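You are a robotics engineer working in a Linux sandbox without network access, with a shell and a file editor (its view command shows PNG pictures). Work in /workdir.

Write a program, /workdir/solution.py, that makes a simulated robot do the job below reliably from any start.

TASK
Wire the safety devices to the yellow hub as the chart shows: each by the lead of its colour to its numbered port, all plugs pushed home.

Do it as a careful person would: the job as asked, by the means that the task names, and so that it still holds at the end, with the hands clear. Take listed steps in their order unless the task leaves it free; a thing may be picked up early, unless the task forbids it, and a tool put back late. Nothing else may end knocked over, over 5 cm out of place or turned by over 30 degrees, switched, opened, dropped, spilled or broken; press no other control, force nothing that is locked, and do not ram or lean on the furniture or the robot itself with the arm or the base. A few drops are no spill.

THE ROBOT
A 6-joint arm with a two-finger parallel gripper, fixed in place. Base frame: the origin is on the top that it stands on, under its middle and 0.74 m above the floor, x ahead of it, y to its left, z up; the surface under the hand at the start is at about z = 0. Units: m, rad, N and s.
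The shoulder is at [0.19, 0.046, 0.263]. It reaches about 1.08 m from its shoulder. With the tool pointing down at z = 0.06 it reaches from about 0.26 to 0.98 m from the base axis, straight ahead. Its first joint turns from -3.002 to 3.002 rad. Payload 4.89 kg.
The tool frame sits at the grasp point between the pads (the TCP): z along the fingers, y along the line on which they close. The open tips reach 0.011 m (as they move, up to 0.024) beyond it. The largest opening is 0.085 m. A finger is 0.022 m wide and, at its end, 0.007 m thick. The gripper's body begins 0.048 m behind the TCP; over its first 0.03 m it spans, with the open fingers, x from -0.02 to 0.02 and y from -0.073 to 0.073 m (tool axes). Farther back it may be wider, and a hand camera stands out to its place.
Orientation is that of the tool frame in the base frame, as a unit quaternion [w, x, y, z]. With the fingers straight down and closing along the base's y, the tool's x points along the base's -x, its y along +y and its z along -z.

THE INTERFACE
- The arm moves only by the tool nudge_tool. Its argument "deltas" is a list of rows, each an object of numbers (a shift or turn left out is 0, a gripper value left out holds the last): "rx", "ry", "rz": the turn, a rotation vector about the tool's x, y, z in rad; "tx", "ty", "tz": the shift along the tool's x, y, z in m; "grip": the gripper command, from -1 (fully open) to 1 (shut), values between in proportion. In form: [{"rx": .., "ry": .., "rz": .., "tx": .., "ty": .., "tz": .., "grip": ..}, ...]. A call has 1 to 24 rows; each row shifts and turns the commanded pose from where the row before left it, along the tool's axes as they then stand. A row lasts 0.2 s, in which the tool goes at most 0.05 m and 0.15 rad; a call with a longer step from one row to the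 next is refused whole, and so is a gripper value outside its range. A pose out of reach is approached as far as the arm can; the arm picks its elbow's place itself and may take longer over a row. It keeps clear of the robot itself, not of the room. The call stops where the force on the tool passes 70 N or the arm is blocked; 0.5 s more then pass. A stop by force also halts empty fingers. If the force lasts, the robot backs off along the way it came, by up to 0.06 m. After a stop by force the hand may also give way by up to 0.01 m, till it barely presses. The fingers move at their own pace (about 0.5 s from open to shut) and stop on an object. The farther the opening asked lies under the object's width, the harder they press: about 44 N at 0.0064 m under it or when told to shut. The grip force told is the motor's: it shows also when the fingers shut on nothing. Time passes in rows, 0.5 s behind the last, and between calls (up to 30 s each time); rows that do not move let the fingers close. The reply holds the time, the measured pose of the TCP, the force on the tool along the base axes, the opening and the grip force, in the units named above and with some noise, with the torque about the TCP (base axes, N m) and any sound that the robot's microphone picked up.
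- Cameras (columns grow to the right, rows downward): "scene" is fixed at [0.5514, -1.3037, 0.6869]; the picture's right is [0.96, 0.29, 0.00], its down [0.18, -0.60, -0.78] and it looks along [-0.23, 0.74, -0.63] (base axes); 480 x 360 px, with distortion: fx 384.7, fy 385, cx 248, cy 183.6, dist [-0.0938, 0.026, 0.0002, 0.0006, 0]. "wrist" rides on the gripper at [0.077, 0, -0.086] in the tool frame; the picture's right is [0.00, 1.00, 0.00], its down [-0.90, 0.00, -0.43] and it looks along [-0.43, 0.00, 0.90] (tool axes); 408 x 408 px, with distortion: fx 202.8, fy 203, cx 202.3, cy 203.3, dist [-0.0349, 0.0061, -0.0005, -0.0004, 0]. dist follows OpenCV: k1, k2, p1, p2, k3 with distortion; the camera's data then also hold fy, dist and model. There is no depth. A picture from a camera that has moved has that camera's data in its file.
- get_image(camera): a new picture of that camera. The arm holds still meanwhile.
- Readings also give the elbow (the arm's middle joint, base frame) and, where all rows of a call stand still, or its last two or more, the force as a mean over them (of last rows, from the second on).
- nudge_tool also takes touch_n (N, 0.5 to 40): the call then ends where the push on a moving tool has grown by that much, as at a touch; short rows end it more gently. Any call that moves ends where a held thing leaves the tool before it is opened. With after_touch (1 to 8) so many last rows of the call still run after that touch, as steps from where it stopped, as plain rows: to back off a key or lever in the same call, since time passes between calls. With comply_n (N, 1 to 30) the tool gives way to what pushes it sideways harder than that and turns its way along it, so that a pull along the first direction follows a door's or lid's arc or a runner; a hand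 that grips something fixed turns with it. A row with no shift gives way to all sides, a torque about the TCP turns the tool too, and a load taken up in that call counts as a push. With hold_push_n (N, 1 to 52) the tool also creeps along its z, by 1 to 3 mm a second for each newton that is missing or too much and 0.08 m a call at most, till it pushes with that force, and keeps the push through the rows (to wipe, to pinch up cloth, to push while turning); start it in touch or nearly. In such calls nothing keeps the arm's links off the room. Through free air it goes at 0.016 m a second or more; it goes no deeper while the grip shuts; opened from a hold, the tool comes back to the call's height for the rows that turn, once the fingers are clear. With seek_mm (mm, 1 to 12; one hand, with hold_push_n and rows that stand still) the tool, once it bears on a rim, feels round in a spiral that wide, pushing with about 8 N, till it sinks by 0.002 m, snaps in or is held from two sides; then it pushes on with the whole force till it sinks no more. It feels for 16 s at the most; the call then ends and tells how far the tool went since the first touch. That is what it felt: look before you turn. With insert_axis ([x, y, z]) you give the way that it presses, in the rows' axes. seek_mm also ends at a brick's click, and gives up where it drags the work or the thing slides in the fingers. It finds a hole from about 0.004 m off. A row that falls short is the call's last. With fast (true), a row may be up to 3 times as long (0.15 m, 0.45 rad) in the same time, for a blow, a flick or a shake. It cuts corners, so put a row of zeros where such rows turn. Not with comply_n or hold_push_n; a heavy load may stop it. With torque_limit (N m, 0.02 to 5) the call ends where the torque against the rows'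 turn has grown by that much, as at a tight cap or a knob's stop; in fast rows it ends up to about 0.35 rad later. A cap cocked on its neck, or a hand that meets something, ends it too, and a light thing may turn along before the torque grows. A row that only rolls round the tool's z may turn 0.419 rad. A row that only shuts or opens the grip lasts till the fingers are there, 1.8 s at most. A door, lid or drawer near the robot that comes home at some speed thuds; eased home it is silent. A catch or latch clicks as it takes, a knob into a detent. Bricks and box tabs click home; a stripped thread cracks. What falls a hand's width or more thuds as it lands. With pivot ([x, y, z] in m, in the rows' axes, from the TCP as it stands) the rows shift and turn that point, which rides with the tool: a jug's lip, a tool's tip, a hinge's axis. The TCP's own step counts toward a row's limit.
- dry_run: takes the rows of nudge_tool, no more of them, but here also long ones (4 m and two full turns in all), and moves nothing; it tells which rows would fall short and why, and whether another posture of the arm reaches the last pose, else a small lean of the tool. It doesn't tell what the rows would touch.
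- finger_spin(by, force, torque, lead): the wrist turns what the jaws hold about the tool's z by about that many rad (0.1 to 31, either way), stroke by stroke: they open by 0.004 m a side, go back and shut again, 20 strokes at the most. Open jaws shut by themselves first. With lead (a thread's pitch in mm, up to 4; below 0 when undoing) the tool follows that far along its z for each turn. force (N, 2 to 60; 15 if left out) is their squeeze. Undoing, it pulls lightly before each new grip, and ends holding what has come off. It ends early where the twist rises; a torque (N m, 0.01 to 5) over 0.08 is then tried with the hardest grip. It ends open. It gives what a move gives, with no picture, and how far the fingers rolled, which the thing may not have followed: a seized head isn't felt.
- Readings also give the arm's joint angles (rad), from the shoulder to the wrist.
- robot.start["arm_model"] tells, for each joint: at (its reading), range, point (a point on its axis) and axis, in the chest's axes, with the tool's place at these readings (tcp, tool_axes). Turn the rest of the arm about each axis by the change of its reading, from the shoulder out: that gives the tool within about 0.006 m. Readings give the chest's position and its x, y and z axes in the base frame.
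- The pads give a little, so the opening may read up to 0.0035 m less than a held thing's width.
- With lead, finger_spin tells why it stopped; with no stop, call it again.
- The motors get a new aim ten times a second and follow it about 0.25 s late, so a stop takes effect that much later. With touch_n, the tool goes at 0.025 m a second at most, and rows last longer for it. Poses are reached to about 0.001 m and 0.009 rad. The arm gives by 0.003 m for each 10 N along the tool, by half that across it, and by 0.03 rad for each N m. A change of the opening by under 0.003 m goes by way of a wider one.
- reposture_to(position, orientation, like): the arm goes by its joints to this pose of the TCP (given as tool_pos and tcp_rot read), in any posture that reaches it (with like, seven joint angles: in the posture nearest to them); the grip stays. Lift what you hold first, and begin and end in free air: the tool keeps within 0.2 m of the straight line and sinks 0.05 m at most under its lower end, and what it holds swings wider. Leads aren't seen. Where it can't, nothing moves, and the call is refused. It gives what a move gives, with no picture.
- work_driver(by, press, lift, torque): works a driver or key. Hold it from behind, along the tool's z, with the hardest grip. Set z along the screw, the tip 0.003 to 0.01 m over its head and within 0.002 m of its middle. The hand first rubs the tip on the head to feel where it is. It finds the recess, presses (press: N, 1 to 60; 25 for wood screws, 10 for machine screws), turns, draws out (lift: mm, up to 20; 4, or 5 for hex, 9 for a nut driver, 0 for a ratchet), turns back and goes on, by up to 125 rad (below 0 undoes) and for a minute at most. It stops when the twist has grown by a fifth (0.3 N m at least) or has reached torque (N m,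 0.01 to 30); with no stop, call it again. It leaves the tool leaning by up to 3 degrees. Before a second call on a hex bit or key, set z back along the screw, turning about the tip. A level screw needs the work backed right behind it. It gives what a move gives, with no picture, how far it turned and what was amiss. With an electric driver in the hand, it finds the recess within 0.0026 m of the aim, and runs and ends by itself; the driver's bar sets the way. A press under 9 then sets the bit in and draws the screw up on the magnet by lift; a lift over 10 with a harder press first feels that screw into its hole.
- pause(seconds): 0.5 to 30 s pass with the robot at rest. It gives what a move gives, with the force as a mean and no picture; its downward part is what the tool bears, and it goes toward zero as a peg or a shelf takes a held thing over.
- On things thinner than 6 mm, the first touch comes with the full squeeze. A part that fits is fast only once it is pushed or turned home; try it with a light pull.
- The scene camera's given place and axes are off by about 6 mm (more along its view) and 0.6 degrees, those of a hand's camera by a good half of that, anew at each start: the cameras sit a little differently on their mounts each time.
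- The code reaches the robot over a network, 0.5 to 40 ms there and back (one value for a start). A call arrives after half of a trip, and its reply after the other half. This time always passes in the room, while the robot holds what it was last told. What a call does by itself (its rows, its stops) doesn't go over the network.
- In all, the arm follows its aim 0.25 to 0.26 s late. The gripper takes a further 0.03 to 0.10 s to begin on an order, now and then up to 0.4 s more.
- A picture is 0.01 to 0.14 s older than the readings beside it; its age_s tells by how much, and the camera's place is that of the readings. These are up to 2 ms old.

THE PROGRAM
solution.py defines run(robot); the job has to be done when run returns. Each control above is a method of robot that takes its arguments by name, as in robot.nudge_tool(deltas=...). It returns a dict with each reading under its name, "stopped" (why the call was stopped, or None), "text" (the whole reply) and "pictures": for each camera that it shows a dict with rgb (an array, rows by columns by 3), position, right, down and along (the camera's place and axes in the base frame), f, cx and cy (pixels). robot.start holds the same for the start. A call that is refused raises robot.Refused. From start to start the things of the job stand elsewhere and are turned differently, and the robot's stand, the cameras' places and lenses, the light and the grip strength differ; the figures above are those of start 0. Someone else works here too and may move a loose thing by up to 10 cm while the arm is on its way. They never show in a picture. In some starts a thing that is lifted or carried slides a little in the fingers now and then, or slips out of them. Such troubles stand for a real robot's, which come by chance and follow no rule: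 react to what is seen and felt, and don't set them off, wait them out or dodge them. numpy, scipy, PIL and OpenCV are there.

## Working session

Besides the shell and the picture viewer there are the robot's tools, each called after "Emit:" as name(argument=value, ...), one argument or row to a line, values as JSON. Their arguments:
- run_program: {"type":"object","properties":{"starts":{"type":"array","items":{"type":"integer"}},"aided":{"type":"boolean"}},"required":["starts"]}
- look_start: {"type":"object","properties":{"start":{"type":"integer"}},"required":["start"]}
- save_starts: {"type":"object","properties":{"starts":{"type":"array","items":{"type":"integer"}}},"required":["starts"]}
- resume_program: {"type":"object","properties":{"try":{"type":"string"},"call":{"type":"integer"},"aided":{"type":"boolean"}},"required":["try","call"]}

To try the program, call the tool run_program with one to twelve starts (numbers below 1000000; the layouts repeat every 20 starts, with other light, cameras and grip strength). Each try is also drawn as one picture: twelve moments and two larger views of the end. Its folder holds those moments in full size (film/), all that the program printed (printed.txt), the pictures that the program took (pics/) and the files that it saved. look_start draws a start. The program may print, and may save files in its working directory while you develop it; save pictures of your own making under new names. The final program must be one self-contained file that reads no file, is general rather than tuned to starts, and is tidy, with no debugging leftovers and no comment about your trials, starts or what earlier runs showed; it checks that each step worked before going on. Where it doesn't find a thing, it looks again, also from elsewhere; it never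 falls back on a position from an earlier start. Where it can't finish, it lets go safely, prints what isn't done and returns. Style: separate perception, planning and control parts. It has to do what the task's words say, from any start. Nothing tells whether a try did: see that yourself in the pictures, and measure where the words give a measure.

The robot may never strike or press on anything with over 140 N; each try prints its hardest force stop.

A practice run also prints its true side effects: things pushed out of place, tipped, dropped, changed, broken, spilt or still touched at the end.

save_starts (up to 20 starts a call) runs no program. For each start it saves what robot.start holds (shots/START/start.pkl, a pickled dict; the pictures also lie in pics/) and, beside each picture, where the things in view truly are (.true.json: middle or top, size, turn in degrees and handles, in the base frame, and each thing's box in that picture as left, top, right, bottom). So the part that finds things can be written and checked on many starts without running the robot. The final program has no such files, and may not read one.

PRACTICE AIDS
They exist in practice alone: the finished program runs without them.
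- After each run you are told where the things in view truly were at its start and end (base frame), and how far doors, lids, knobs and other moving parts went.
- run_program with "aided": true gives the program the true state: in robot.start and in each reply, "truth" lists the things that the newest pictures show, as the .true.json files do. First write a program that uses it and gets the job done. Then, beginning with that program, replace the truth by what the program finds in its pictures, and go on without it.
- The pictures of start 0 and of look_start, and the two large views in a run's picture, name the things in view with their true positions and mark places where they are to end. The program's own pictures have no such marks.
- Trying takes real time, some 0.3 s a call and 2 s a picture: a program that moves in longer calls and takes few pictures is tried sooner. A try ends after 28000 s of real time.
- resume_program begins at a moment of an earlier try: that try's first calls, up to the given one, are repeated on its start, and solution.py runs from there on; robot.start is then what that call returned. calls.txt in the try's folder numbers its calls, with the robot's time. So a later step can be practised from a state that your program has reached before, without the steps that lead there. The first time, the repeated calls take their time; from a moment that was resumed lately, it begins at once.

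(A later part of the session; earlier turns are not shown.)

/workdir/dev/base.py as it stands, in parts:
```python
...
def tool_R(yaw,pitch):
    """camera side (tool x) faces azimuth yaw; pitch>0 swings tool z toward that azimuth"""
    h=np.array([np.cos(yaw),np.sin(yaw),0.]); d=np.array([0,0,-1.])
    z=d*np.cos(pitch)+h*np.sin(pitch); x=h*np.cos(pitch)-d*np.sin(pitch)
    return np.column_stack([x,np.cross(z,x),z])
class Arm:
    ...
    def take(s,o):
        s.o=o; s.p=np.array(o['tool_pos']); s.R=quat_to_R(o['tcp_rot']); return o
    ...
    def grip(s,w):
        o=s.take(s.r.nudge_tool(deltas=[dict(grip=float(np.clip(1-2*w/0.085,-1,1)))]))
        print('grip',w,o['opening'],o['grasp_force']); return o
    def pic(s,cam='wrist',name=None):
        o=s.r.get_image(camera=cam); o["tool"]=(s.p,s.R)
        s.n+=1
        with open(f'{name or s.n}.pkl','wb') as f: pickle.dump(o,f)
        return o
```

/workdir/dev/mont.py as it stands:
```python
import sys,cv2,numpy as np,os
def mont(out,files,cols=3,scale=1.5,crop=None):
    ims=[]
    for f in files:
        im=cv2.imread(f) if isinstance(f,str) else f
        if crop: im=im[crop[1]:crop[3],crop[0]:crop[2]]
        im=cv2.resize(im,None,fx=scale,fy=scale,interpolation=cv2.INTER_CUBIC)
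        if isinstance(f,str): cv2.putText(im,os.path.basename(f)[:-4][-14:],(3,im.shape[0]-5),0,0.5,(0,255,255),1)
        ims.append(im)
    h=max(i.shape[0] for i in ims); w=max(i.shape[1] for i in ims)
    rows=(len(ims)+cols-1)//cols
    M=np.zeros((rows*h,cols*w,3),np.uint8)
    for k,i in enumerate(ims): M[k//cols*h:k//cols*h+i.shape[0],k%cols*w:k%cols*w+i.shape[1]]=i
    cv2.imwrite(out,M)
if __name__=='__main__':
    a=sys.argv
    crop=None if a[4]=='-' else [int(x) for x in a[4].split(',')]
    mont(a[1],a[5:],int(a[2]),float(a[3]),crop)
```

View /workdir/tmp/a.png

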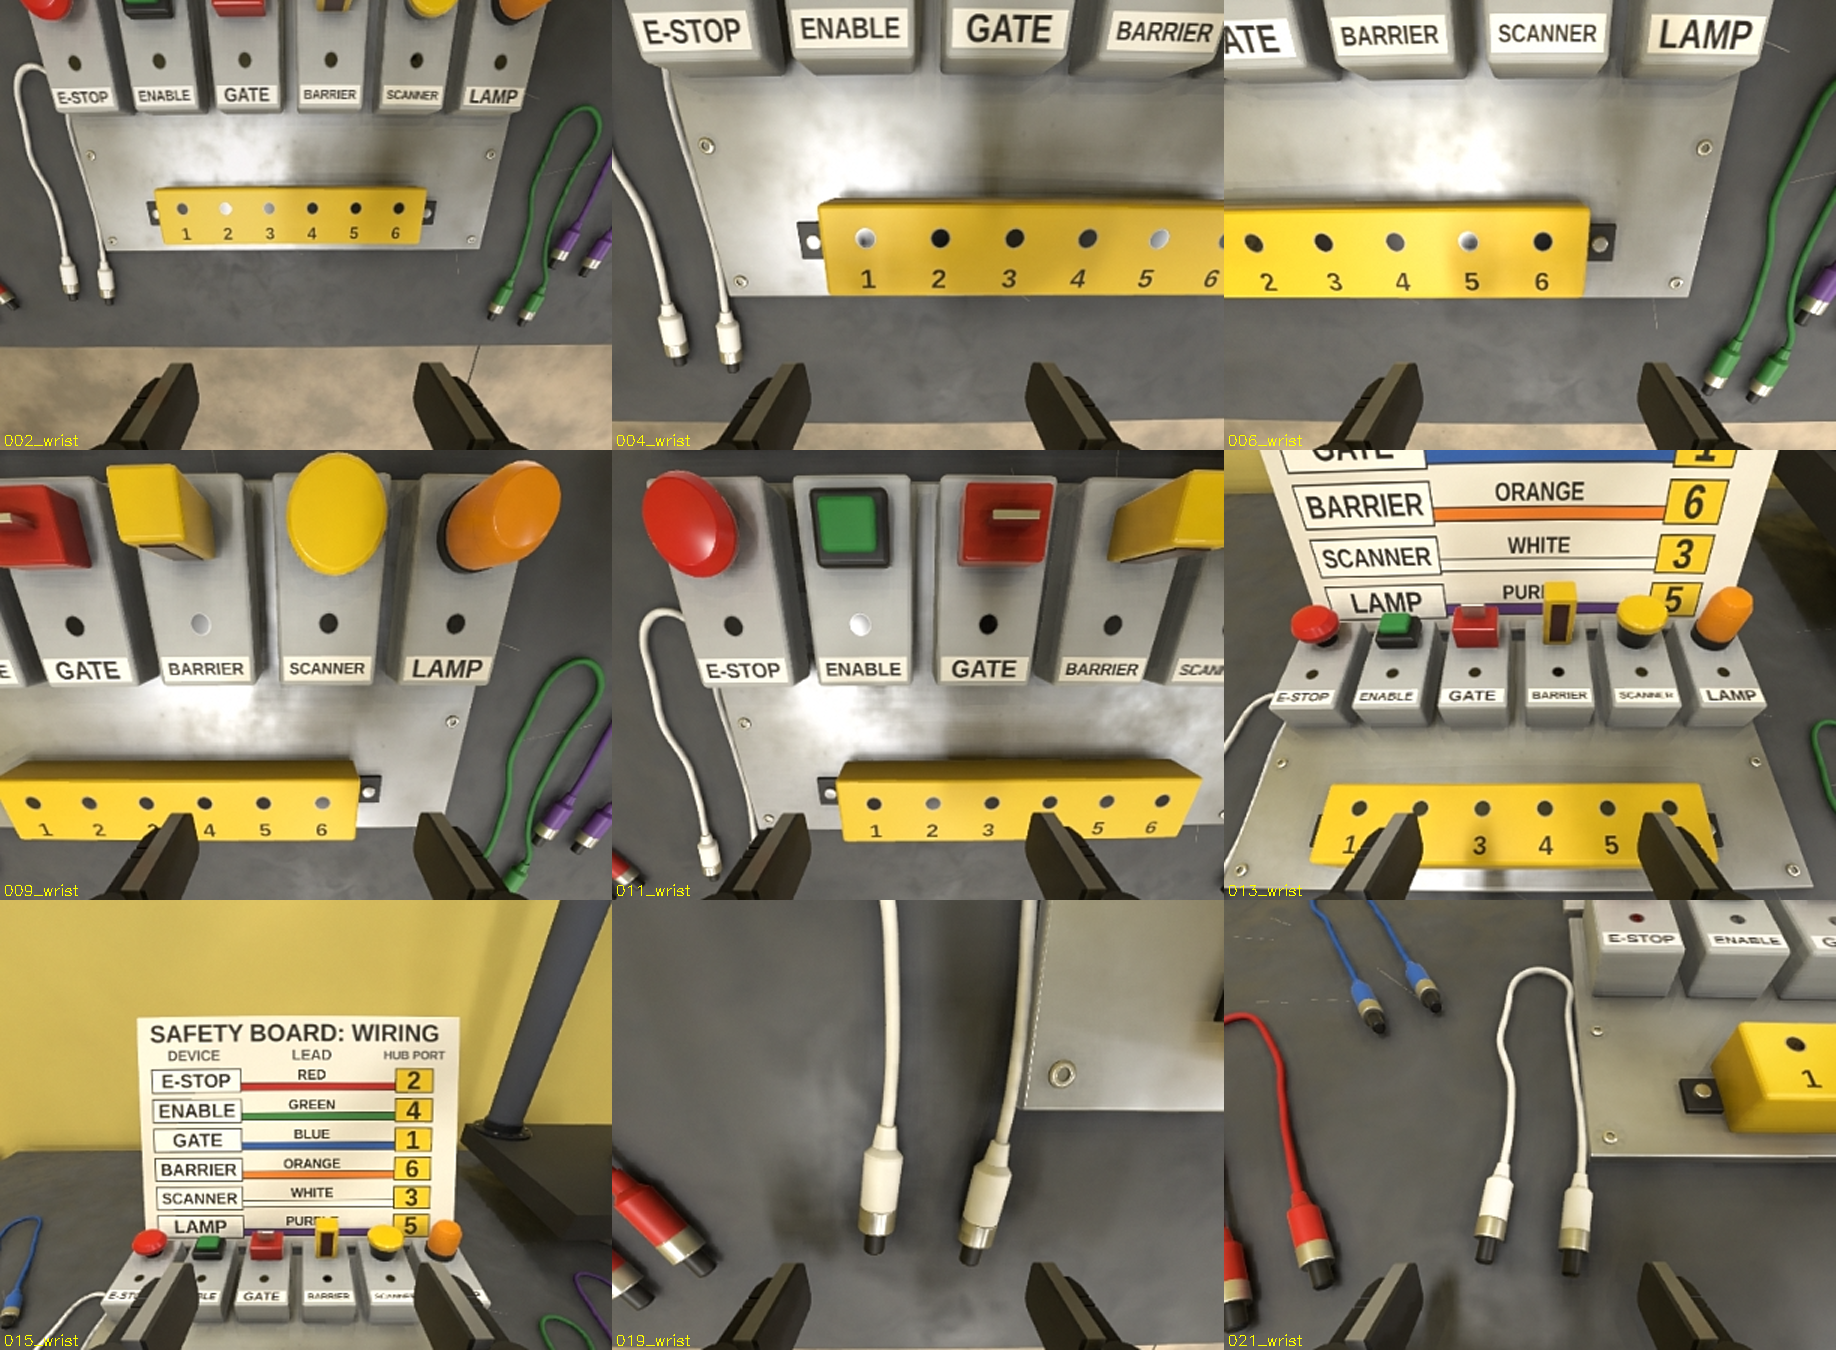

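View /workdir/runs/003_start0/film.png

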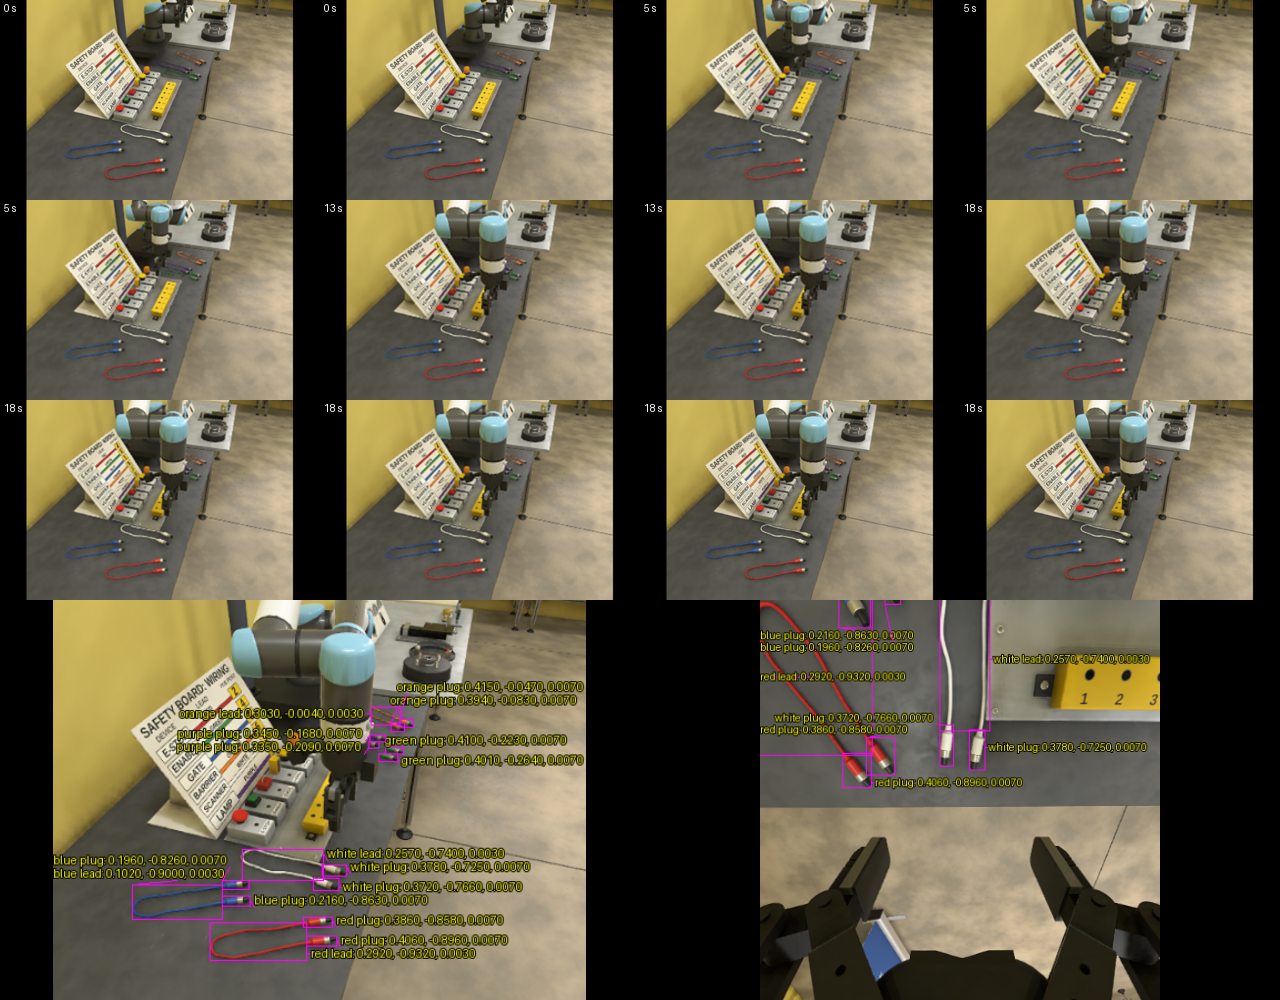

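```bash
cd /workdir; cat > dev/cam.py <<'EOF'
import numpy as np, cv2, json
class Cam:
    def __init__(s,d):
        s.p=np.array(d['position'],float); R=np.column_stack([d['right'],d['down'],d['along']])
        u,_,vt=np.linalg.svd(R); s.R=u@vt
        s.K=np.array([[d['f'],0,d['cx']],[0,d.get('fy',d['f']),d['cy']],[0,0,1]]); s.d=np.array(d['dist'],float); s.rgb=d.get('rgb')
    def proj(s,P):
        P=np.asarray(P,float); c=(P-s.p)@s.R; x=c[...,0]/c[...,2]; y=c[...,1]/c[...,2]; r2=x*x+y*y
        k1,k2,p1,p2,k3=s.d; g=1+r2*(k1+r2*(k2+r2*k3))
        return np.stack([s.K[0,0]*(x*g+2*p1*x*y+p2*(r2+2*x*x))+s.K[0,2], s.K[1,1]*(y*g+p1*(r2+2*y*y)+2*p2*x*y)+s.K[1,2]],-1)
    def ray(s,uv):
        n=cv2.undistortPoints(np.asarray(uv,float).reshape(-1,1,2),s.K,s.d).reshape(-1,2)
        v=np.c_[n,np.ones(len(n))]@s.R.T; return v/np.linalg.norm(v,axis=1)[:,None]
    def onz(s,uv,z):
        v=s.ray(uv); return s.p+v*((z-s.p[2])/v[:,2])[:,None]
def load(f):
    d=json.load(open(f[:-4]+'.json')); d['rgb']=cv2.imread(f)[:,:,::-1].copy(); return Cam(d)
def tri(obs):
    A=np.zeros((3,3));b=np.zeros(3)
    for c,uv in obs:
        v=c.ray(uv)[0]; M=np.eye(3)-np.outer(v,v); A+=M;b+=M@c.p
    P=np.linalg.solve(A,b); return P,[np.round(c.proj(P)-uv,1).tolist() for c,uv in obs]
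EOF
cat > tmp/t.py <<'EOF'
import sys; sys.path.insert(0,'dev')
from cam import *
np.set_printoptions(precision=4,suppress=True)
names=['002','004','006','009','011','013','015','019','021']
C=[load(f'runs/003_start0/pics/{n}_wrist.png') for n in names]
def o(x,y):
    k=int(y//450)*3+int(x//612); return C[k],np.array([(x%612+.5)/1.5-.5,(y%450+.5)/1.5-.5])
pts={'h1':[(182,209),(865,238),(33,803),(874,804),(1359,808),(1795,1043)],'h2':[(225,208),(940,238),(1253,243),(89,803),(933,803)],'h3':[(269,208),(1015,238),(1323,242),(146,803),(992,803),(1482,808)],'h5':[(355,208),(1159,239),(1468,241),(263,803),(1107,801),(1607,808)],'h6':[(398,208),(1542,241),(322,803),(1162,800),(1669,807)],
'd1':[(75,62),(733,626),(1312,674),(1636,917)],'d2':[(160,61),(860,624),(1394,673),(1737,918)],'d3':[(245,60),(74,626),(988,624),(1476,672)],'d4':[(331,60),(200,624),(1112,625),(1558,671)],'d6':[(500,61),(455,623),(1724,672)],
'scrFL':[(112,241),(741,281),(769,818),(1241,870),(1062,1074),(1609,1137)],'scrBL':[(91,155),(707,146),(745,723),(1281,763),(1597,1030)],'scrFR':[(471,240),(1676,283),(1794,870)],
'cornerFL':[(731,296),(1019,1108),(1590,1156)],'lamptop':[(528,500),(1738,595)],'barrtop':[(146,503),(1560,588)],'estop':[(685,515),(1314,620)],'hubFL':[(163,244),(829,295),(843,841),(1311,864)],'hubBR':[(424,190),(1590,208),(359,778),(1201,777),(1702,785)],
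'devFL':[(706,686),(1272,707)],'dev3FR':[(276,110),(1058,52),(1029,683),(1510,707)],'dev3BL':[(940,479),(1448,626)]}
for k,v in pts.items(): print(k,*tri([o(*p) for p in v]))
c,uv=o(138,1018)
for p in [(138,1018),(460,1018)]: print(o(*p))
EOF
python3 tmp/t.py
python3 - <<'EOF'
import json,numpy as np,pickle
for s in range(20):
    t=json.load(open(f'/workdir/shots/{s}/pics/000_scene.true.json'))['things']
    d=pickle.load(open(f'/workdir/shots/{s}/start.pkl','rb'))
    out=[]
    for col in ['red','blue','white','green','purple','orange']:
        L=[x for x in t if x['name']==col+' lead']
        if not L: out.append(col+' ?'); continue
        c=np.array(L[0]['corners'])
        P=[x for x in t if x['name']==col+' plug']
        if not P: out.append(col+' ??'); continue
        out.append(col[0]+' '+' '.join('(%.2f,%.2f,%d) r%.2f y%d'%(*p['centre'][:2],p['centre'][2]*1000,np.hypot(p['centre'][0]-.06,p['centre'][1]),p['yaw']-90) for p in P[:1]))
    print(s,' | '.join(out), np.round(d['arm_model']['point'][0],3), d['chest position'])
EOF
```

```text
h1 [ 0.2918 -0.6085  0.0433] [[0.7, 0.5], [-0.2, 1.5], [1.0, 0.1], [-0.2, -0.1], [-0.3, -1.8], [-1.3, -0.2]]
h2 [ 0.2903 -0.5682  0.045 ] [[0.4, -0.0], [-0.2, 0.1], [0.2, -0.0], [-0.4, -0.0], [-0.2, 0.1]]
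h3 [ 0.2911 -0.528   0.0439] [[0.2, 0.3], [-0.9, 0.8], [1.2, 0.9], [0.5, 0.1], [-0.7, -0.2], [-0.0, -2.3]]
h5 [ 0.2911 -0.4479  0.0437] [[0.6, 0.2], [-1.3, 0.6], [0.8, 1.0], [0.2, -0.1], [-1.3, 0.2], [0.0, -2.3]]
h6 [ 0.2912 -0.4078  0.0432] [[0.5, 0.3], [0.6, 1.0], [-0.0, -0.4], [-1.5, 0.2], [-0.2, -1.6]]
d1 [ 0.1789 -0.6765  0.0421] [[0.6, 1.2], [1.2, 0.5], [-0.0, -1.4], [-1.1, 0.2]]
d2 [ 0.1788 -0.6086  0.0419] [[0.5, 0.5], [0.8, 0.7], [-0.6, -1.3], [-1.0, 1.1]]
d3 [ 0.1787 -0.5416  0.0421] [[0.4, 0.3], [2.1, 0.3], [-0.9, 0.5], [-0.7, -1.2]]
d4 [ 0.1786 -0.4744  0.0422] [[0.2, 0.1], [0.7, 0.2], [-1.4, 0.5], [0.0, -0.8]]
d6 [ 0.1777 -0.3381  0.0397] [[0.6, 0.9], [0.2, -0.4], [-0.9, -0.2]]
scrFL [ 0.3279 -0.7014  0.0118] [[1.2, -0.1], [0.2, 0.7], [0.5, 0.3], [-0.1, -2.1], [-3.2, 4.0], [-0.6, -1.5]]
scrBL [ 0.2447 -0.7018  0.0108] [[0.8, 0.6], [0.4, 1.2], [0.5, 0.4], [0.3, -1.6], [-1.3, -0.1]]
scrFR [ 0.3288 -0.3119  0.0085] [[0.5, 0.1], [0.0, 0.5], [-1.3, -0.4]]
cornerFL [ 0.3389 -0.7124  0.009 ] [[0.6, -0.6], [-0.3, 2.5], [-0.6, -1.1]]
lamptop [ 0.1343 -0.336   0.0779] [[1.7, 0.5], [-1.0, 0.1]]
barrtop [ 0.1374 -0.4749  0.085 ] [[0.6, 0.3], [-0.2, -0.2]]
estop [ 0.1325 -0.6813  0.0546] [[-0.6, 0.2], [0.4, 0.0]]
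hubFL [ 0.3267 -0.6341  0.0386] [[1.3, 1.0], [-0.8, 0.7], [0.2, -1.3], [-1.4, -1.4]]
hubBR [ 0.2749 -0.3826  0.0394] [[1.8, -0.2], [0.3, 1.7], [0.4, 0.5], [-1.7, -0.0], [-2.6, -1.5]]
devFL [ 0.2108 -0.7026  0.0386] [[1.2, -0.5], [-1.2, -0.1]]
dev3FR [ 0.2104 -0.5155  0.0387] [[2.9, -1.5], [1.7, 4.9], [-3.1, -0.1], [-2.6, -1.4]]
dev3BL [ 0.116  -0.5704  0.0337] [[-3.8, 2.8], [1.9, -1.1]]
(<cam.Cam object at 0x7fcded5645a0>, array([91.8333, 78.5   ]))
(<cam.Cam object at 0x7fcded5645a0>, array([306.5,  78.5]))
0 r (0.41,-0.90,7) r0.96 y28 | b (0.22,-0.86,7) r0.88 y28 | w (0.37,-0.77,7) r0.83 y-9 | g (0.40,-0.26,7) r0.43 y-12 | purple ?? | o (0.39,-0.08,7) r0.34 y-31 [0.06 0.   0.  ] [0.0001, 0.0001, 0.2633]
1 r (0.19,-0.94,7) r0.95 y-5 | b (0.36,-0.89,7) r0.94 y12 | w (0.24,-0.81,7) r0.83 y2 | g (0.38,-0.32,8) r0.45 y1 | purple ?? | o (0.35,-0.08,7) r0.30 y19 [0.06 0.   0.  ] [0.0, 0.0, 0.2631]
2 r (0.20,-0.96,7) r0.97 y3 | b (0.35,-0.76,7) r0.81 y20 | w (0.20,-0.78,7) r0.79 y-27 | g (0.35,-0.34,7) r0.44 y-5 | purple ?? | o (0.30,-0.07,7) r0.26 y-5 [0.06 0.   0.  ] [-0.0, 0.0, 0.2632]
3 r (0.91,-0.32,7) r0.91 y44 | b (0.77,-0.49,7) r0.86 y55 | w (0.72,-0.38,7) r0.76 y58 | g (0.48,0.11,7) r0.44 y52 | purple ?? | o (0.32,0.17,7) r0.31 y23 [0.06 0.   0.  ] [0.0002, -0.0001, 0.2631]
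4 r (0.21,-0.95,7) r0.97 y-38 | b (0.39,-0.82,7) r0.89 y-13 | w (0.41,-0.69,7) r0.78 y28 | g (0.26,-0.26,7) r0.33 y19 | purple ?? | o (0.32,-0.02,7) r0.26 y-162 [0.06 0.   0.  ] [-0.0014, 0.0001, 0.2631]
5 r (0.82,-0.50,7) r0.91 y51 | b (0.88,-0.39,7) r0.91 y34 | w (0.84,-0.26,7) r0.83 y73 | g (0.41,0.04,7) r0.35 y50 | purple ?? | o (0.34,0.20,7) r0.35 y62 [0.06 0.   0.  ] [-0.0003, -0.0003, 0.2628]
6 r (0.95,-0.45,7) r1.00 y24 | b (0.82,-0.43,7) r0.88 y58 | w (0.85,-0.30,7) r0.85 y66 | g (0.50,0.09,7) r0.45 y73 | purple ?? | o (0.23,0.10,7) r0.20 y78 [0.06 0.   0.  ] [0.0001, -0.0, 0.2632]
7 r (0.88,-0.49,7) r0.95 y81 | b (0.84,-0.39,7) r0.88 y28 | w (0.70,-0.40,8) r0.76 y46 | g (0.42,0.05,7) r0.37 y48 | purple ?? | o (0.36,0.18,7) r0.36 y63 [0.06 0.   0.  ] [0.0001, 0.0001, 0.2632]
8 r (0.22,-0.94,7) r0.96 y-30 | b (0.40,-0.82,7) r0.89 y-5 | w (0.29,-0.77,7) r0.81 y13 | g (0.28,-0.27,7) r0.35 y-6 | purple ?? | o (0.32,-0.08,7) r0.28 y17 [0.06 0.   0.  ] [0.0, 0.0003, 0.263]
9 r (0.86,-0.51,7) r0.95 y82 | b (0.81,-0.43,7) r0.86 y60 | w (0.82,-0.35,7) r0.84 y61 | g (0.36,-0.03,7) r0.31 y75 | purple ?? | o (0.30,0.20,7) r0.31 y17 [0.06 0.   0.  ] [-0.0001, 0.0001, 0.2629]
10 r (0.32,-0.99,7) r1.02 y8 | b (0.41,-0.73,7) r0.82 y29 | w (0.23,-0.79,7) r0.81 y-10 | g (0.40,-0.34,7) r0.48 y36 | purple ?? | o (0.39,-0.10,7) r0.34 y11 [0.06 0.   0.  ] [-0.0016, 0.0, 0.2631]
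11 r (0.88,-0.32,7) r0.88 y32 | b (0.82,-0.25,7) r0.80 y32 | w (0.78,-0.37,7) r0.81 y40 | g (0.54,0.01,7) r0.48 y47 | purple ?? | o (0.33,0.22,7) r0.35 y65 [0.06 0.   0.  ] [0.0001, -0.0, 0.2631]
12 r (0.34,-0.98,7) r1.02 y5 | b (0.23,-0.87,7) r0.89 y-7 | w (0.41,-0.70,7) r0.78 y23 | g (0.38,-0.30,7) r0.44 y-19 | purple ?? | o (0.41,-0.11,7) r0.37 y-2 [0.06 0.   0.  ] [-0.0016, 0.0001, 0.2633]
13 r (1.00,0.38,7) r1.02 y74 | b (0.90,0.31,7) r0.90 y-258 | w (0.81,0.42,7) r0.86 y-258 | g (0.25,0.25,7) r0.31 y-262 | purple ?? | o (0.17,0.40,7) r0.41 y87 [0.06 0.   0.  ] [0.0, -0.0002, 0.2629]
14 r (0.93,-0.46,7) r0.99 y35 | b (0.83,-0.25,7) r0.81 y69 | w (0.77,-0.38,7) r0.80 y40 | g (0.34,-0.07,7) r0.29 y30 | purple ?? | o (0.24,0.15,7) r0.23 y62 [0.06 0.   0.  ] [0.0001, 0.0001, 0.263]
15 r (0.41,-0.83,7) r0.90 y13 | b (0.21,-0.88,7) r0.89 y17 | w (0.32,-0.83,7) r0.87 y-17 | g (0.40,-0.33,7) r0.48 y1 | purple ?? | o (0.39,-0.12,7) r0.35 y-15 [0.06 0.   0.  ] [0.0001, 0.0001, 0.263]
16 r (0.31,-0.98,7) r1.02 y-2 | b (0.39,-0.85,7) r0.91 y4 | w (0.27,-0.81,8) r0.83 y16 | g (0.39,-0.34,7) r0.47 y-34 | purple ?? | o (0.41,-0.10,7) r0.37 y27 [0.06 0.   0.  ] [-0.0002, 0.0002, 0.2631]
17 r (0.88,-0.50,7) r0.96 y55 | b (0.87,-0.30,7) r0.86 y60 | w (0.75,-0.37,7) r0.78 y12 | g (0.48,0.05,8) r0.43 y45 | purple ?? | o (0.32,0.18,7) r0.32 y58 [0.06 0.   0.  ] [-0.0, 0.0, 0.2628]
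18 r (0.37,-0.97,7) r1.02 y6 | b (0.26,-0.88,7) r0.91 y-1 | w (0.42,-0.75,7) r0.83 y6 | g (0.21,-0.27,7) r0.31 y11 | purple ?? | o (0.28,-0.08,7) r0.23 y17 [0.06 0.   0.  ] [0.0001, 0.0002, 0.2631]
19 r (0.18,-0.98,7) r0.99 y-28 | b (0.21,-0.87,7) r0.89 y-18 | w (0.38,-0.70,7) r0.77 y15 | g (0.40,-0.25,7) r0.43 y-12 | purple ?? | o (0.39,-0.11,7) r0.35 y13 [0.06 0.   0.  ] [0.0, 0.0001, 0.2632]
```

```bash
cd /workdir; cat > solution.py <<'EOF'
import sys; sys.path.insert(0,'/workdir/dev')
from base import *
def run(robot):
    a=Arm(robot)
    cp,cR=a.p.copy(),a.R.copy()
    def show(tag):
        print(tag,'err',np.round((a.p-cp)*1000,1),np.round(Rot.from_matrix(cR.T@a.R).as_rotvec(),3),'F',a.o['wrist_force'],a.o['time'],a.o['opening'],a.o['grasp_force'],a.o['stopped'])
    def go(p,R=None,step=0.045,ang=0.14,wait=0,**kw):
        nonlocal cp,cR
        R=cR if R is None else R
        rows=a.rows(p,R,cp,cR,step=step,ang=ang)
        for i in range(0,len(rows),24): a.take(robot.nudge_tool(deltas=rows[i:i+24],**kw))
        cp,cR=np.array(p,float),R
        show('go %s'%np.round(p,3))
        for i in range(wait):
            a.take(robot.pause(seconds=0.5)); show('  wait')
    R=tool_R(np.pi,0)
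    go([0.33,-0.5,0.25],R,wait=3)
    go([0.33,-0.6,0.15],R,wait=2)
    go([0.33,-0.6,0.10],R,step=0.01,wait=2)
    go([0.331,-0.6,0.10],R,wait=1)
    go([0.331,-0.601,0.10],R,wait=1)
    go([0.331,-0.601,0.101],R,wait=1)
    yaw=np.radians(-9); R=tool_R(yaw+np.pi,0)
    c=np.array([0.372,-0.766,0]); d=np.array([np.cos(yaw),np.sin(yaw),0])
    go(c-0.005*d+[0,0,0.1],R,wait=1)
    a.grip(0.032)
    go(c-0.005*d+[0,0,0.04],R,step=0.02,wait=1)
    a.pic()
    o=a.take(robot.nudge_tool(deltas=[dict(tz=0.002)]*14,touch_n=3)); print(o['text']); show('touch')
    a.take(robot.pause(seconds=0.5)); show('w')
    a.take(robot.nudge_tool(deltas=[dict(tz=-0.003)])); show('up'); 
    a.take(robot.pause(seconds=0.5)); show('w')
    cp,cR=a.p.copy(),a.R.copy()
    o=a.grip(0); print(o['text']); show('grip')
    a.pic()
    for z in [0.08,0.2,0.3]:
        go([cp[0],cp[1],z],wait=1); a.pic('scene'); a.pic()
    go([cp[0],cp[1],0.3],tool_R(yaw+np.pi,0.8),wait=1); a.pic('scene')
    go([0.39,-0.7,0.15],tool_R(yaw+np.pi,0.8),wait=1); a.pic('scene')
    go([0.39,-0.5,0.10],tool_R(np.pi*1.5,0),wait=1); a.pic('scene')
    go([0.39,-0.5,0.025],step=0.02,wait=1); a.pic('scene'); a.pic()
    a.grip(0.032); a.pic()
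    go([0.39,-0.5,0.2],wait=1); a.pic('scene'); a.pic()
EOF
cat > dev/res.sh <<'EOF'
d=$(ls -d /workdir/runs/* | tail -1); echo $d; cat $d/printed.txt
EOF
```

```text
(no output)
```

Emit:
run_program(
  starts=[0],
)

```text
start 0: the program ran to its end; ended at 50 s after 59 calls; force stops 0; side effects: sb white lead a on the floor; sb white lead b on the floor; picture: runs/004_start0/film.png
truly, at the start (base frame, m): red lead middle [0.292, -0.932, 0.003]; red plug middle [0.406, -0.896, 0.007], turned 118.0 degrees; red plug middle [0.386, -0.858, 0.007], turned 118.0 degrees; green lead middle [0.289, -0.238, 0.003]; green plug middle [0.401, -0.264, 0.007], turned 78.0 degrees; green plug middle [0.41, -0.223, 0.007], turned 78.0 degrees; blue lead middle [0.102, -0.9, 0.003]; blue plug middle [0.216, -0.863, 0.007], turned 118.0 degrees; blue plug middle [0.196, -0.826, 0.007], turned 118.0 degrees; orange lead middle [0.303, -0.004, 0.003]; orange plug middle [0.394, -0.083, 0.007], turned 59.0 degrees; orange plug middle [0.415, -0.047, 0.007], turned 59.0 degrees; white lead middle [0.257, -0.74, 0.003]; white plug middle [0.372, -0.766, 0.007], turned 81.0 degrees; white plug middle [0.378, -0.725, 0.007], turned 81.0 degrees; purple lead middle [0.225, -0.161, 0.003]
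truly, at the end (base frame, m): red lead middle [0.292, -0.932, 0.003]; red plug middle [0.406, -0.896, 0.007], turned 118.0 degrees; red plug middle [0.386, -0.858, 0.007], turned 118.0 degrees; green lead middle [0.289, -0.238, 0.003]; green plug middle [0.401, -0.264, 0.007], turned 78.0 degrees; green plug middle [0.41, -0.223, 0.007], turned 78.0 degrees; blue lead middle [0.102, -0.9, 0.003]; blue plug middle [0.216, -0.863, 0.007], turned 118.0 degrees; blue plug middle [0.196, -0.826, 0.007], turned 118.0 degrees; white lead middle [0.678, -0.588, -0.736]; white plug middle [0.578, -0.649, -0.731], turned -43.0 degrees; purple lead middle [0.225, -0.161, 0.003]; purple plug middle [0.335, -0.209, 0.007], turned 76.0 degrees; wiring chart middle [-0.005, -0.507, 0.133], turned 90.0 degrees
ne, as far along as the tool got
w err [  0.    0.  -16.5] [ 0.     0.    -0.003] F [-0.5, 0.0, -0.2] 26.0 0.0315 0.1 None
up err [  0.   -0.3 -13.2] [ 0.002 -0.    -0.003] F [-0.4, -0.2, 0.0] 26.7 0.0315 0.1 None
w err [  0.   -0.4 -13.2] [ 0.002 -0.    -0.003] F [-0.7, 0.7, -0.1] 27.7 0.0315 0.1 None
grip 0 0.0144 43.6
time: 28.7
tool_pos: [0.3671, -0.7656, 0.0267]
tcp_rot: [0.0, 0.077, 0.997, 0.0]
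wrist_force: [-0.1, 0.0, 0.7]
mean force: [-0.11, 0.13, -0.05]
torque: [0.02, -0.01, 0.0]
opening: 0.0144
grasp_force: 43.6
joint angles: [-1.353, 1.077, 0.0, 1.018, 2.094, 1.571, -1.197]
elbow: [0.1479, -0.3622, 0.4659]
joints allow a turn about the tool's z of: [4.189, -1.745]
chest position: [0.0001, -0.0001, 0.2633]
chest axes: [[1.0, 0.0, 0.0], [0.0, 1.0, 0.0], [0.0, 0.0, 1.0]]
grip err [ 0.   0.  -0.1] [-0.002  0.    -0.   ] F [-0.1, 0.0, 0.7] 28.7 0.0144 43.6 None
go [ 0.367 -0.766  0.08 ] err [1.  1.7 0.6] [-0.002  0.     0.002] F [0.9, -0.1, -0.1] 29.6 0.0144 43.8 None
  wait err [0.9 1.5 0.5] [-0.002  0.    -0.   ] F [0.9, 0.0, 0.0] 30.6 0.0144 43.5 None
go [ 0.367 -0.766  0.2  ] err [0.4 2.8 0.8] [-0.002  0.    -0.   ] F [0.5, -0.2, -0.7] 31.8 0.0144 44.1 None
  wait err [0.4 2.4 0.6] [0. 0. 0.] F [-0.6, 0.3, 0.1] 32.9 0.0144 43.3 None
go [ 0.367 -0.766  0.3  ] err [-0.8 -1.2  1.7] [-0.002  0.    -0.   ] F [-1.0, 0.2, -0.7] 34.0 0.0144 43.9 None
  wait err [-0.7 -1.3  1.4] [0. 0. 0.] F [0.5, 0.0, -0.6] 35.1 0.0144 43.4 None
go [ 0.367 -0.766  0.3  ] err [ 0.1  0.3 -0.5] [ 0.003 -0.4   -0.003] F [0.5, 0.4, -0.6] 36.5 0.0144 43.8 None
  wait err [ 0.   0.1 -0.2] [ 0.003 -0.4   -0.003] F [0.3, 0.5, -0.1] 37.5 0.0144 43.9 None
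go [ 0.39 -0.7   0.15] err [57.1 -7.6 16.3] [ 0.004 -0.4   -0.   ] F [-0.3, -0.4, 0.5] 38.9 0.0144 44.0 None
  wait err [56.7 -7.5 15.9] [ 0.003 -0.4   -0.003] F [-0.2, -0.8, -0.2] 39.9 0.0144 44.2 None
go [ 0.39 -0.5   0.1 ] err [ 77.6 -12.6   7. ] [ 0.394  0.064 -0.003] F [-1.1, -0.8, -0.1] 43.3 0.0144 43.6 None
  wait err [ 77.4 -12.2   7. ] [ 0.392  0.064 -0.   ] F [0.9, -0.7, -0.8] 44.3 0.0144 44.0 None
go [ 0.39  -0.5    0.025] err [107.4 -16.4  12.9] [ 0.394  0.064 -0.   ] F [-0.6, -0.6, -0.7] 45.6 0.0144 43.9 None
  wait err [107.2 -16.6  13.3] [ 0.392  0.064 -0.   ] F [0.5, -0.7, -1.0] 46.7 0.0144 43.8 None
grip 0.032 0.0321 0.0
go [ 0.39 -0.5   0.2 ] err [39.6 -8.2 -1.1] [ 0.396  0.065 -0.   ] F [0.5, 0.7, 0.0] 49.0 0.0321 0.1 None
  wait err [40.  -8.2 -1.4] [ 0.392  0.064 -0.   ] F [0.4, 0.7, 0.0] 50.0 0.0321 0.0 None
```

```bash
cd /workdir; sh dev/res.sh | head -60; python3 dev/mont.py tmp/a.png 3 2 100,60,400,360 $(ls runs/004*/pics/*scene.png | tail -n +2);  python3 dev/mont.py tmp/b.png 4 1.1 - $(ls runs/004*/pics/*wrist.png | tail -n +2)
```

```text
/workdir/runs/004_start0
go [ 0.33 -0.5   0.25] err [-0.3  1.8 -1.2] [-0.004  0.002 -0.   ] F [0.4, -0.4, 0.2] 1.5 0.0848 0.0 None
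  wait err [-0.5  2.2 -0.8] [ 0.002 -0.    -0.   ] F [-0.1, 0.9, -0.7] 2.6 0.0848 0.1 None
  wait err [-0.5  2.2 -0.8] [ 0.002 -0.    -0.   ] F [0.4, 0.4, 0.7] 3.6 0.0848 0.0 None
  wait err [-0.5  2.2 -0.8] [ 0.002 -0.    -0.   ] F [-0.2, -0.3, 0.6] 4.6 0.0848 0.0 None
go [ 0.33 -0.6   0.15] err [ 0.1 -0.2 -1.6] [-0.004  0.002 -0.   ] F [-0.5, -0.3, 0.7] 5.9 0.0848 0.0 None
  wait err [ 0.2  0.1 -1.3] [ 0.002 -0.    -0.   ] F [0.7, 0.6, -0.4] 7.0 0.0848 0.0 None
  wait err [ 0.2  0.1 -1.3] [ 0.002 -0.    -0.   ] F [0.3, 0.2, 0.9] 8.0 0.0848 0.1 None
go [ 0.33 -0.6   0.1 ] err [ 0.7  1.1 -0.4] [ 0.002 -0.    -0.   ] F [0.1, 0.3, 0.0] 9.5 0.0848 0.1 None
  wait err [ 0.6  1.3 -0.4] [ 0.002 -0.    -0.   ] F [-0.3, -0.9, -0.1] 10.5 0.0848 0.1 None
  wait err [ 0.6  1.3 -0.4] [ 0.002 -0.    -0.   ] F [0.7, 0.6, -0.2] 11.6 0.0848 0.1 None
go [ 0.331 -0.6    0.1  ] err [ 1.   0.4 -0.4] [ 0.002  0.002 -0.   ] F [-0.4, -0.4, 0.4] 12.3 0.0848 0.1 None
  wait err [ 1.   0.4 -0.4] [ 0.002 -0.    -0.   ] F [0.2, -0.4, -0.2] 13.3 0.0848 0.0 None
go [ 0.331 -0.601  0.1  ] err [ 1.3  0.6 -0.5] [ 0.002 -0.    -0.   ] F [0.3, 0.0, 0.1] 14.0 0.0848 0.0 None
  wait err [ 1.3  0.5 -0.4] [ 0.002 -0.    -0.   ] F [0.4, 0.6, -0.7] 15.1 0.0848 0.2 None
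go [ 0.331 -0.601  0.101] err [ 0.2  0.5 -0.3] [ 0.002 -0.    -0.   ] F [0.0, -0.1, -1.1] 15.8 0.0848 0.0 None
  wait err [ 0.2  0.4 -0.4] [ 0.002 -0.    -0.   ] F [-0.3, 0.4, 0.1] 16.8 0.0848 0.0 None
go [ 0.367 -0.765  0.1  ] err [-0.5 -0.6 -1. ] [-0.004  0.004 -0.001] F [-0.4, 0.4, -0.5] 18.1 0.0848 0.1 None
  wait err [-0.6 -0.2 -1.1] [ 0.002 -0.    -0.001] F [0.0, -0.1, 1.0] 19.1 0.0848 0.0 None
grip 0.032 0.0315 0.1
go [ 0.367 -0.765  0.04 ] err [-0.3 -0.8 -2.3] [ 0.     0.    -0.003] F [0.6, -0.2, -0.5] 21.4 0.0315 0.0 None
  wait err [ 0.2 -0.9 -2.2] [ 0.002 -0.    -0.003] F [0.4, -0.6, -0.3] 22.4 0.0315 0.1 None
time: 25.0
tool_pos: [0.3671, -0.7652, 0.0235]
tcp_rot: [0.0, 0.077, 0.997, 0.0]
wrist_force: [-0.3, 0.4, 0.8]
torque: [0.02, -0.02, -0.02]
opening: 0.0315
grasp_force: 0.0
joint angles: [-1.353, 1.08, 0.0, 1.018, 2.1, 1.571, -1.197]
elbow: [0.1465, -0.3616, 0.4637]
joints allow a turn about the tool's z of: [4.189, -1.745]
chest position: [0.0001, -0.0001, 0.2633]
chest axes: [[1.0, 0.0, 0.0], [0.0, 1.0, 0.0], [0.0, 0.0, 1.0]]
stopped in row 10: the force on the tool changed by as much as was asked; the commanded pose now lies on the row's line, as far along as the tool got
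touch err [  0.    0.  -16.5] [ 0.     0.    -0.003] F [-0.3, 0.4, 0.8] 25.0 0.0315 0.0 stopped in row 10: the force on the tool changed by as much as was asked; the commanded pose now lies on the row's line, as far along as the tool got
w err [  0.    0.  -16.5] [ 0.     0.    -0.003] F [-0.5, 0.0, -0.2] 26.0 0.0315 0.1 None
up err [  0.   -0.3 -13.2] [ 0.002 -0.    -0.003] F [-0.4, -0.2, 0.0] 26.7 0.0315 0.1 None
w err [  0.   -0.4 -13.2] [ 0.002 -0.    -0.003] F [-0.7, 0.7, -0.1] 27.7 0.0315 0.1 None
grip 0 0.0144 43.6
time: 28.7
tool_pos: [0.3671, -0.7656, 0.0267]
tcp_rot: [0.0, 0.077, 0.997, 0.0]
wrist_force: [-0.1, 0.0, 0.7]
mean force: [-0.11, 0.13, -0.05]
torque: [0.02, -0.01, 0.0]
opening: 0.0144
grasp_force: 43.6
joint angles: [-1.353, 1.077, 0.0, 1.018, 2.094, 1.571, -1.197]
elbow: [0.1479, -0.3622, 0.4659]
joints allow a turn about the tool's z of: [4.189, -1.745]
chest position: [0.0001, -0.0001, 0.2633]
chest axes: [[1.0, 0.0, 0.0], [0.0, 1.0, 0.0], [0.0, 0.0, 1.0]]
grip err [ 0.   0.  -0.1] [-0.002  0.    -0.   ] F [-0.1, 0.0, 0.7] 28.7 0.0144 43.6 None
go [ 0.367 -0.766  0.08 ] err [1.  1.7 0.6] [-0.002  0.     0.002] F [0.9, -0.1, -0.1] 29.6 0.0144 43.8 None
  wait err [0.9 1.5 0.5] [-0.002  0.    -0.   ] F [0.9, 0.0, 0.0] 30.6 0.0144 43.5 None
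go [ 0.367 -0.766  0.2  ] err [0.4 2.8 0.8] [-0.002  0.    -0.   ] F [0.5, -0.2, -0.7] 31.8 0.0144 44.1 None
  wait err [0.4 2.4 0.6] [0. 0. 0.] F [-0.6, 0.3, 0.1] 32.9 0.0144 43.3 None
go [ 0.367 -0.766  0.3  ] err [-0.8 -1.2  1.7] [-0.002  0.    -0.   ] F [-1.0, 0.2, -0.7] 34.0 0.0144 43.9 None
  wait err [-0.7 -1.3  1.4] [0. 0. 0.] F [0.5, 0.0, -0.6] 35.1 0.0144 43.4 None
```

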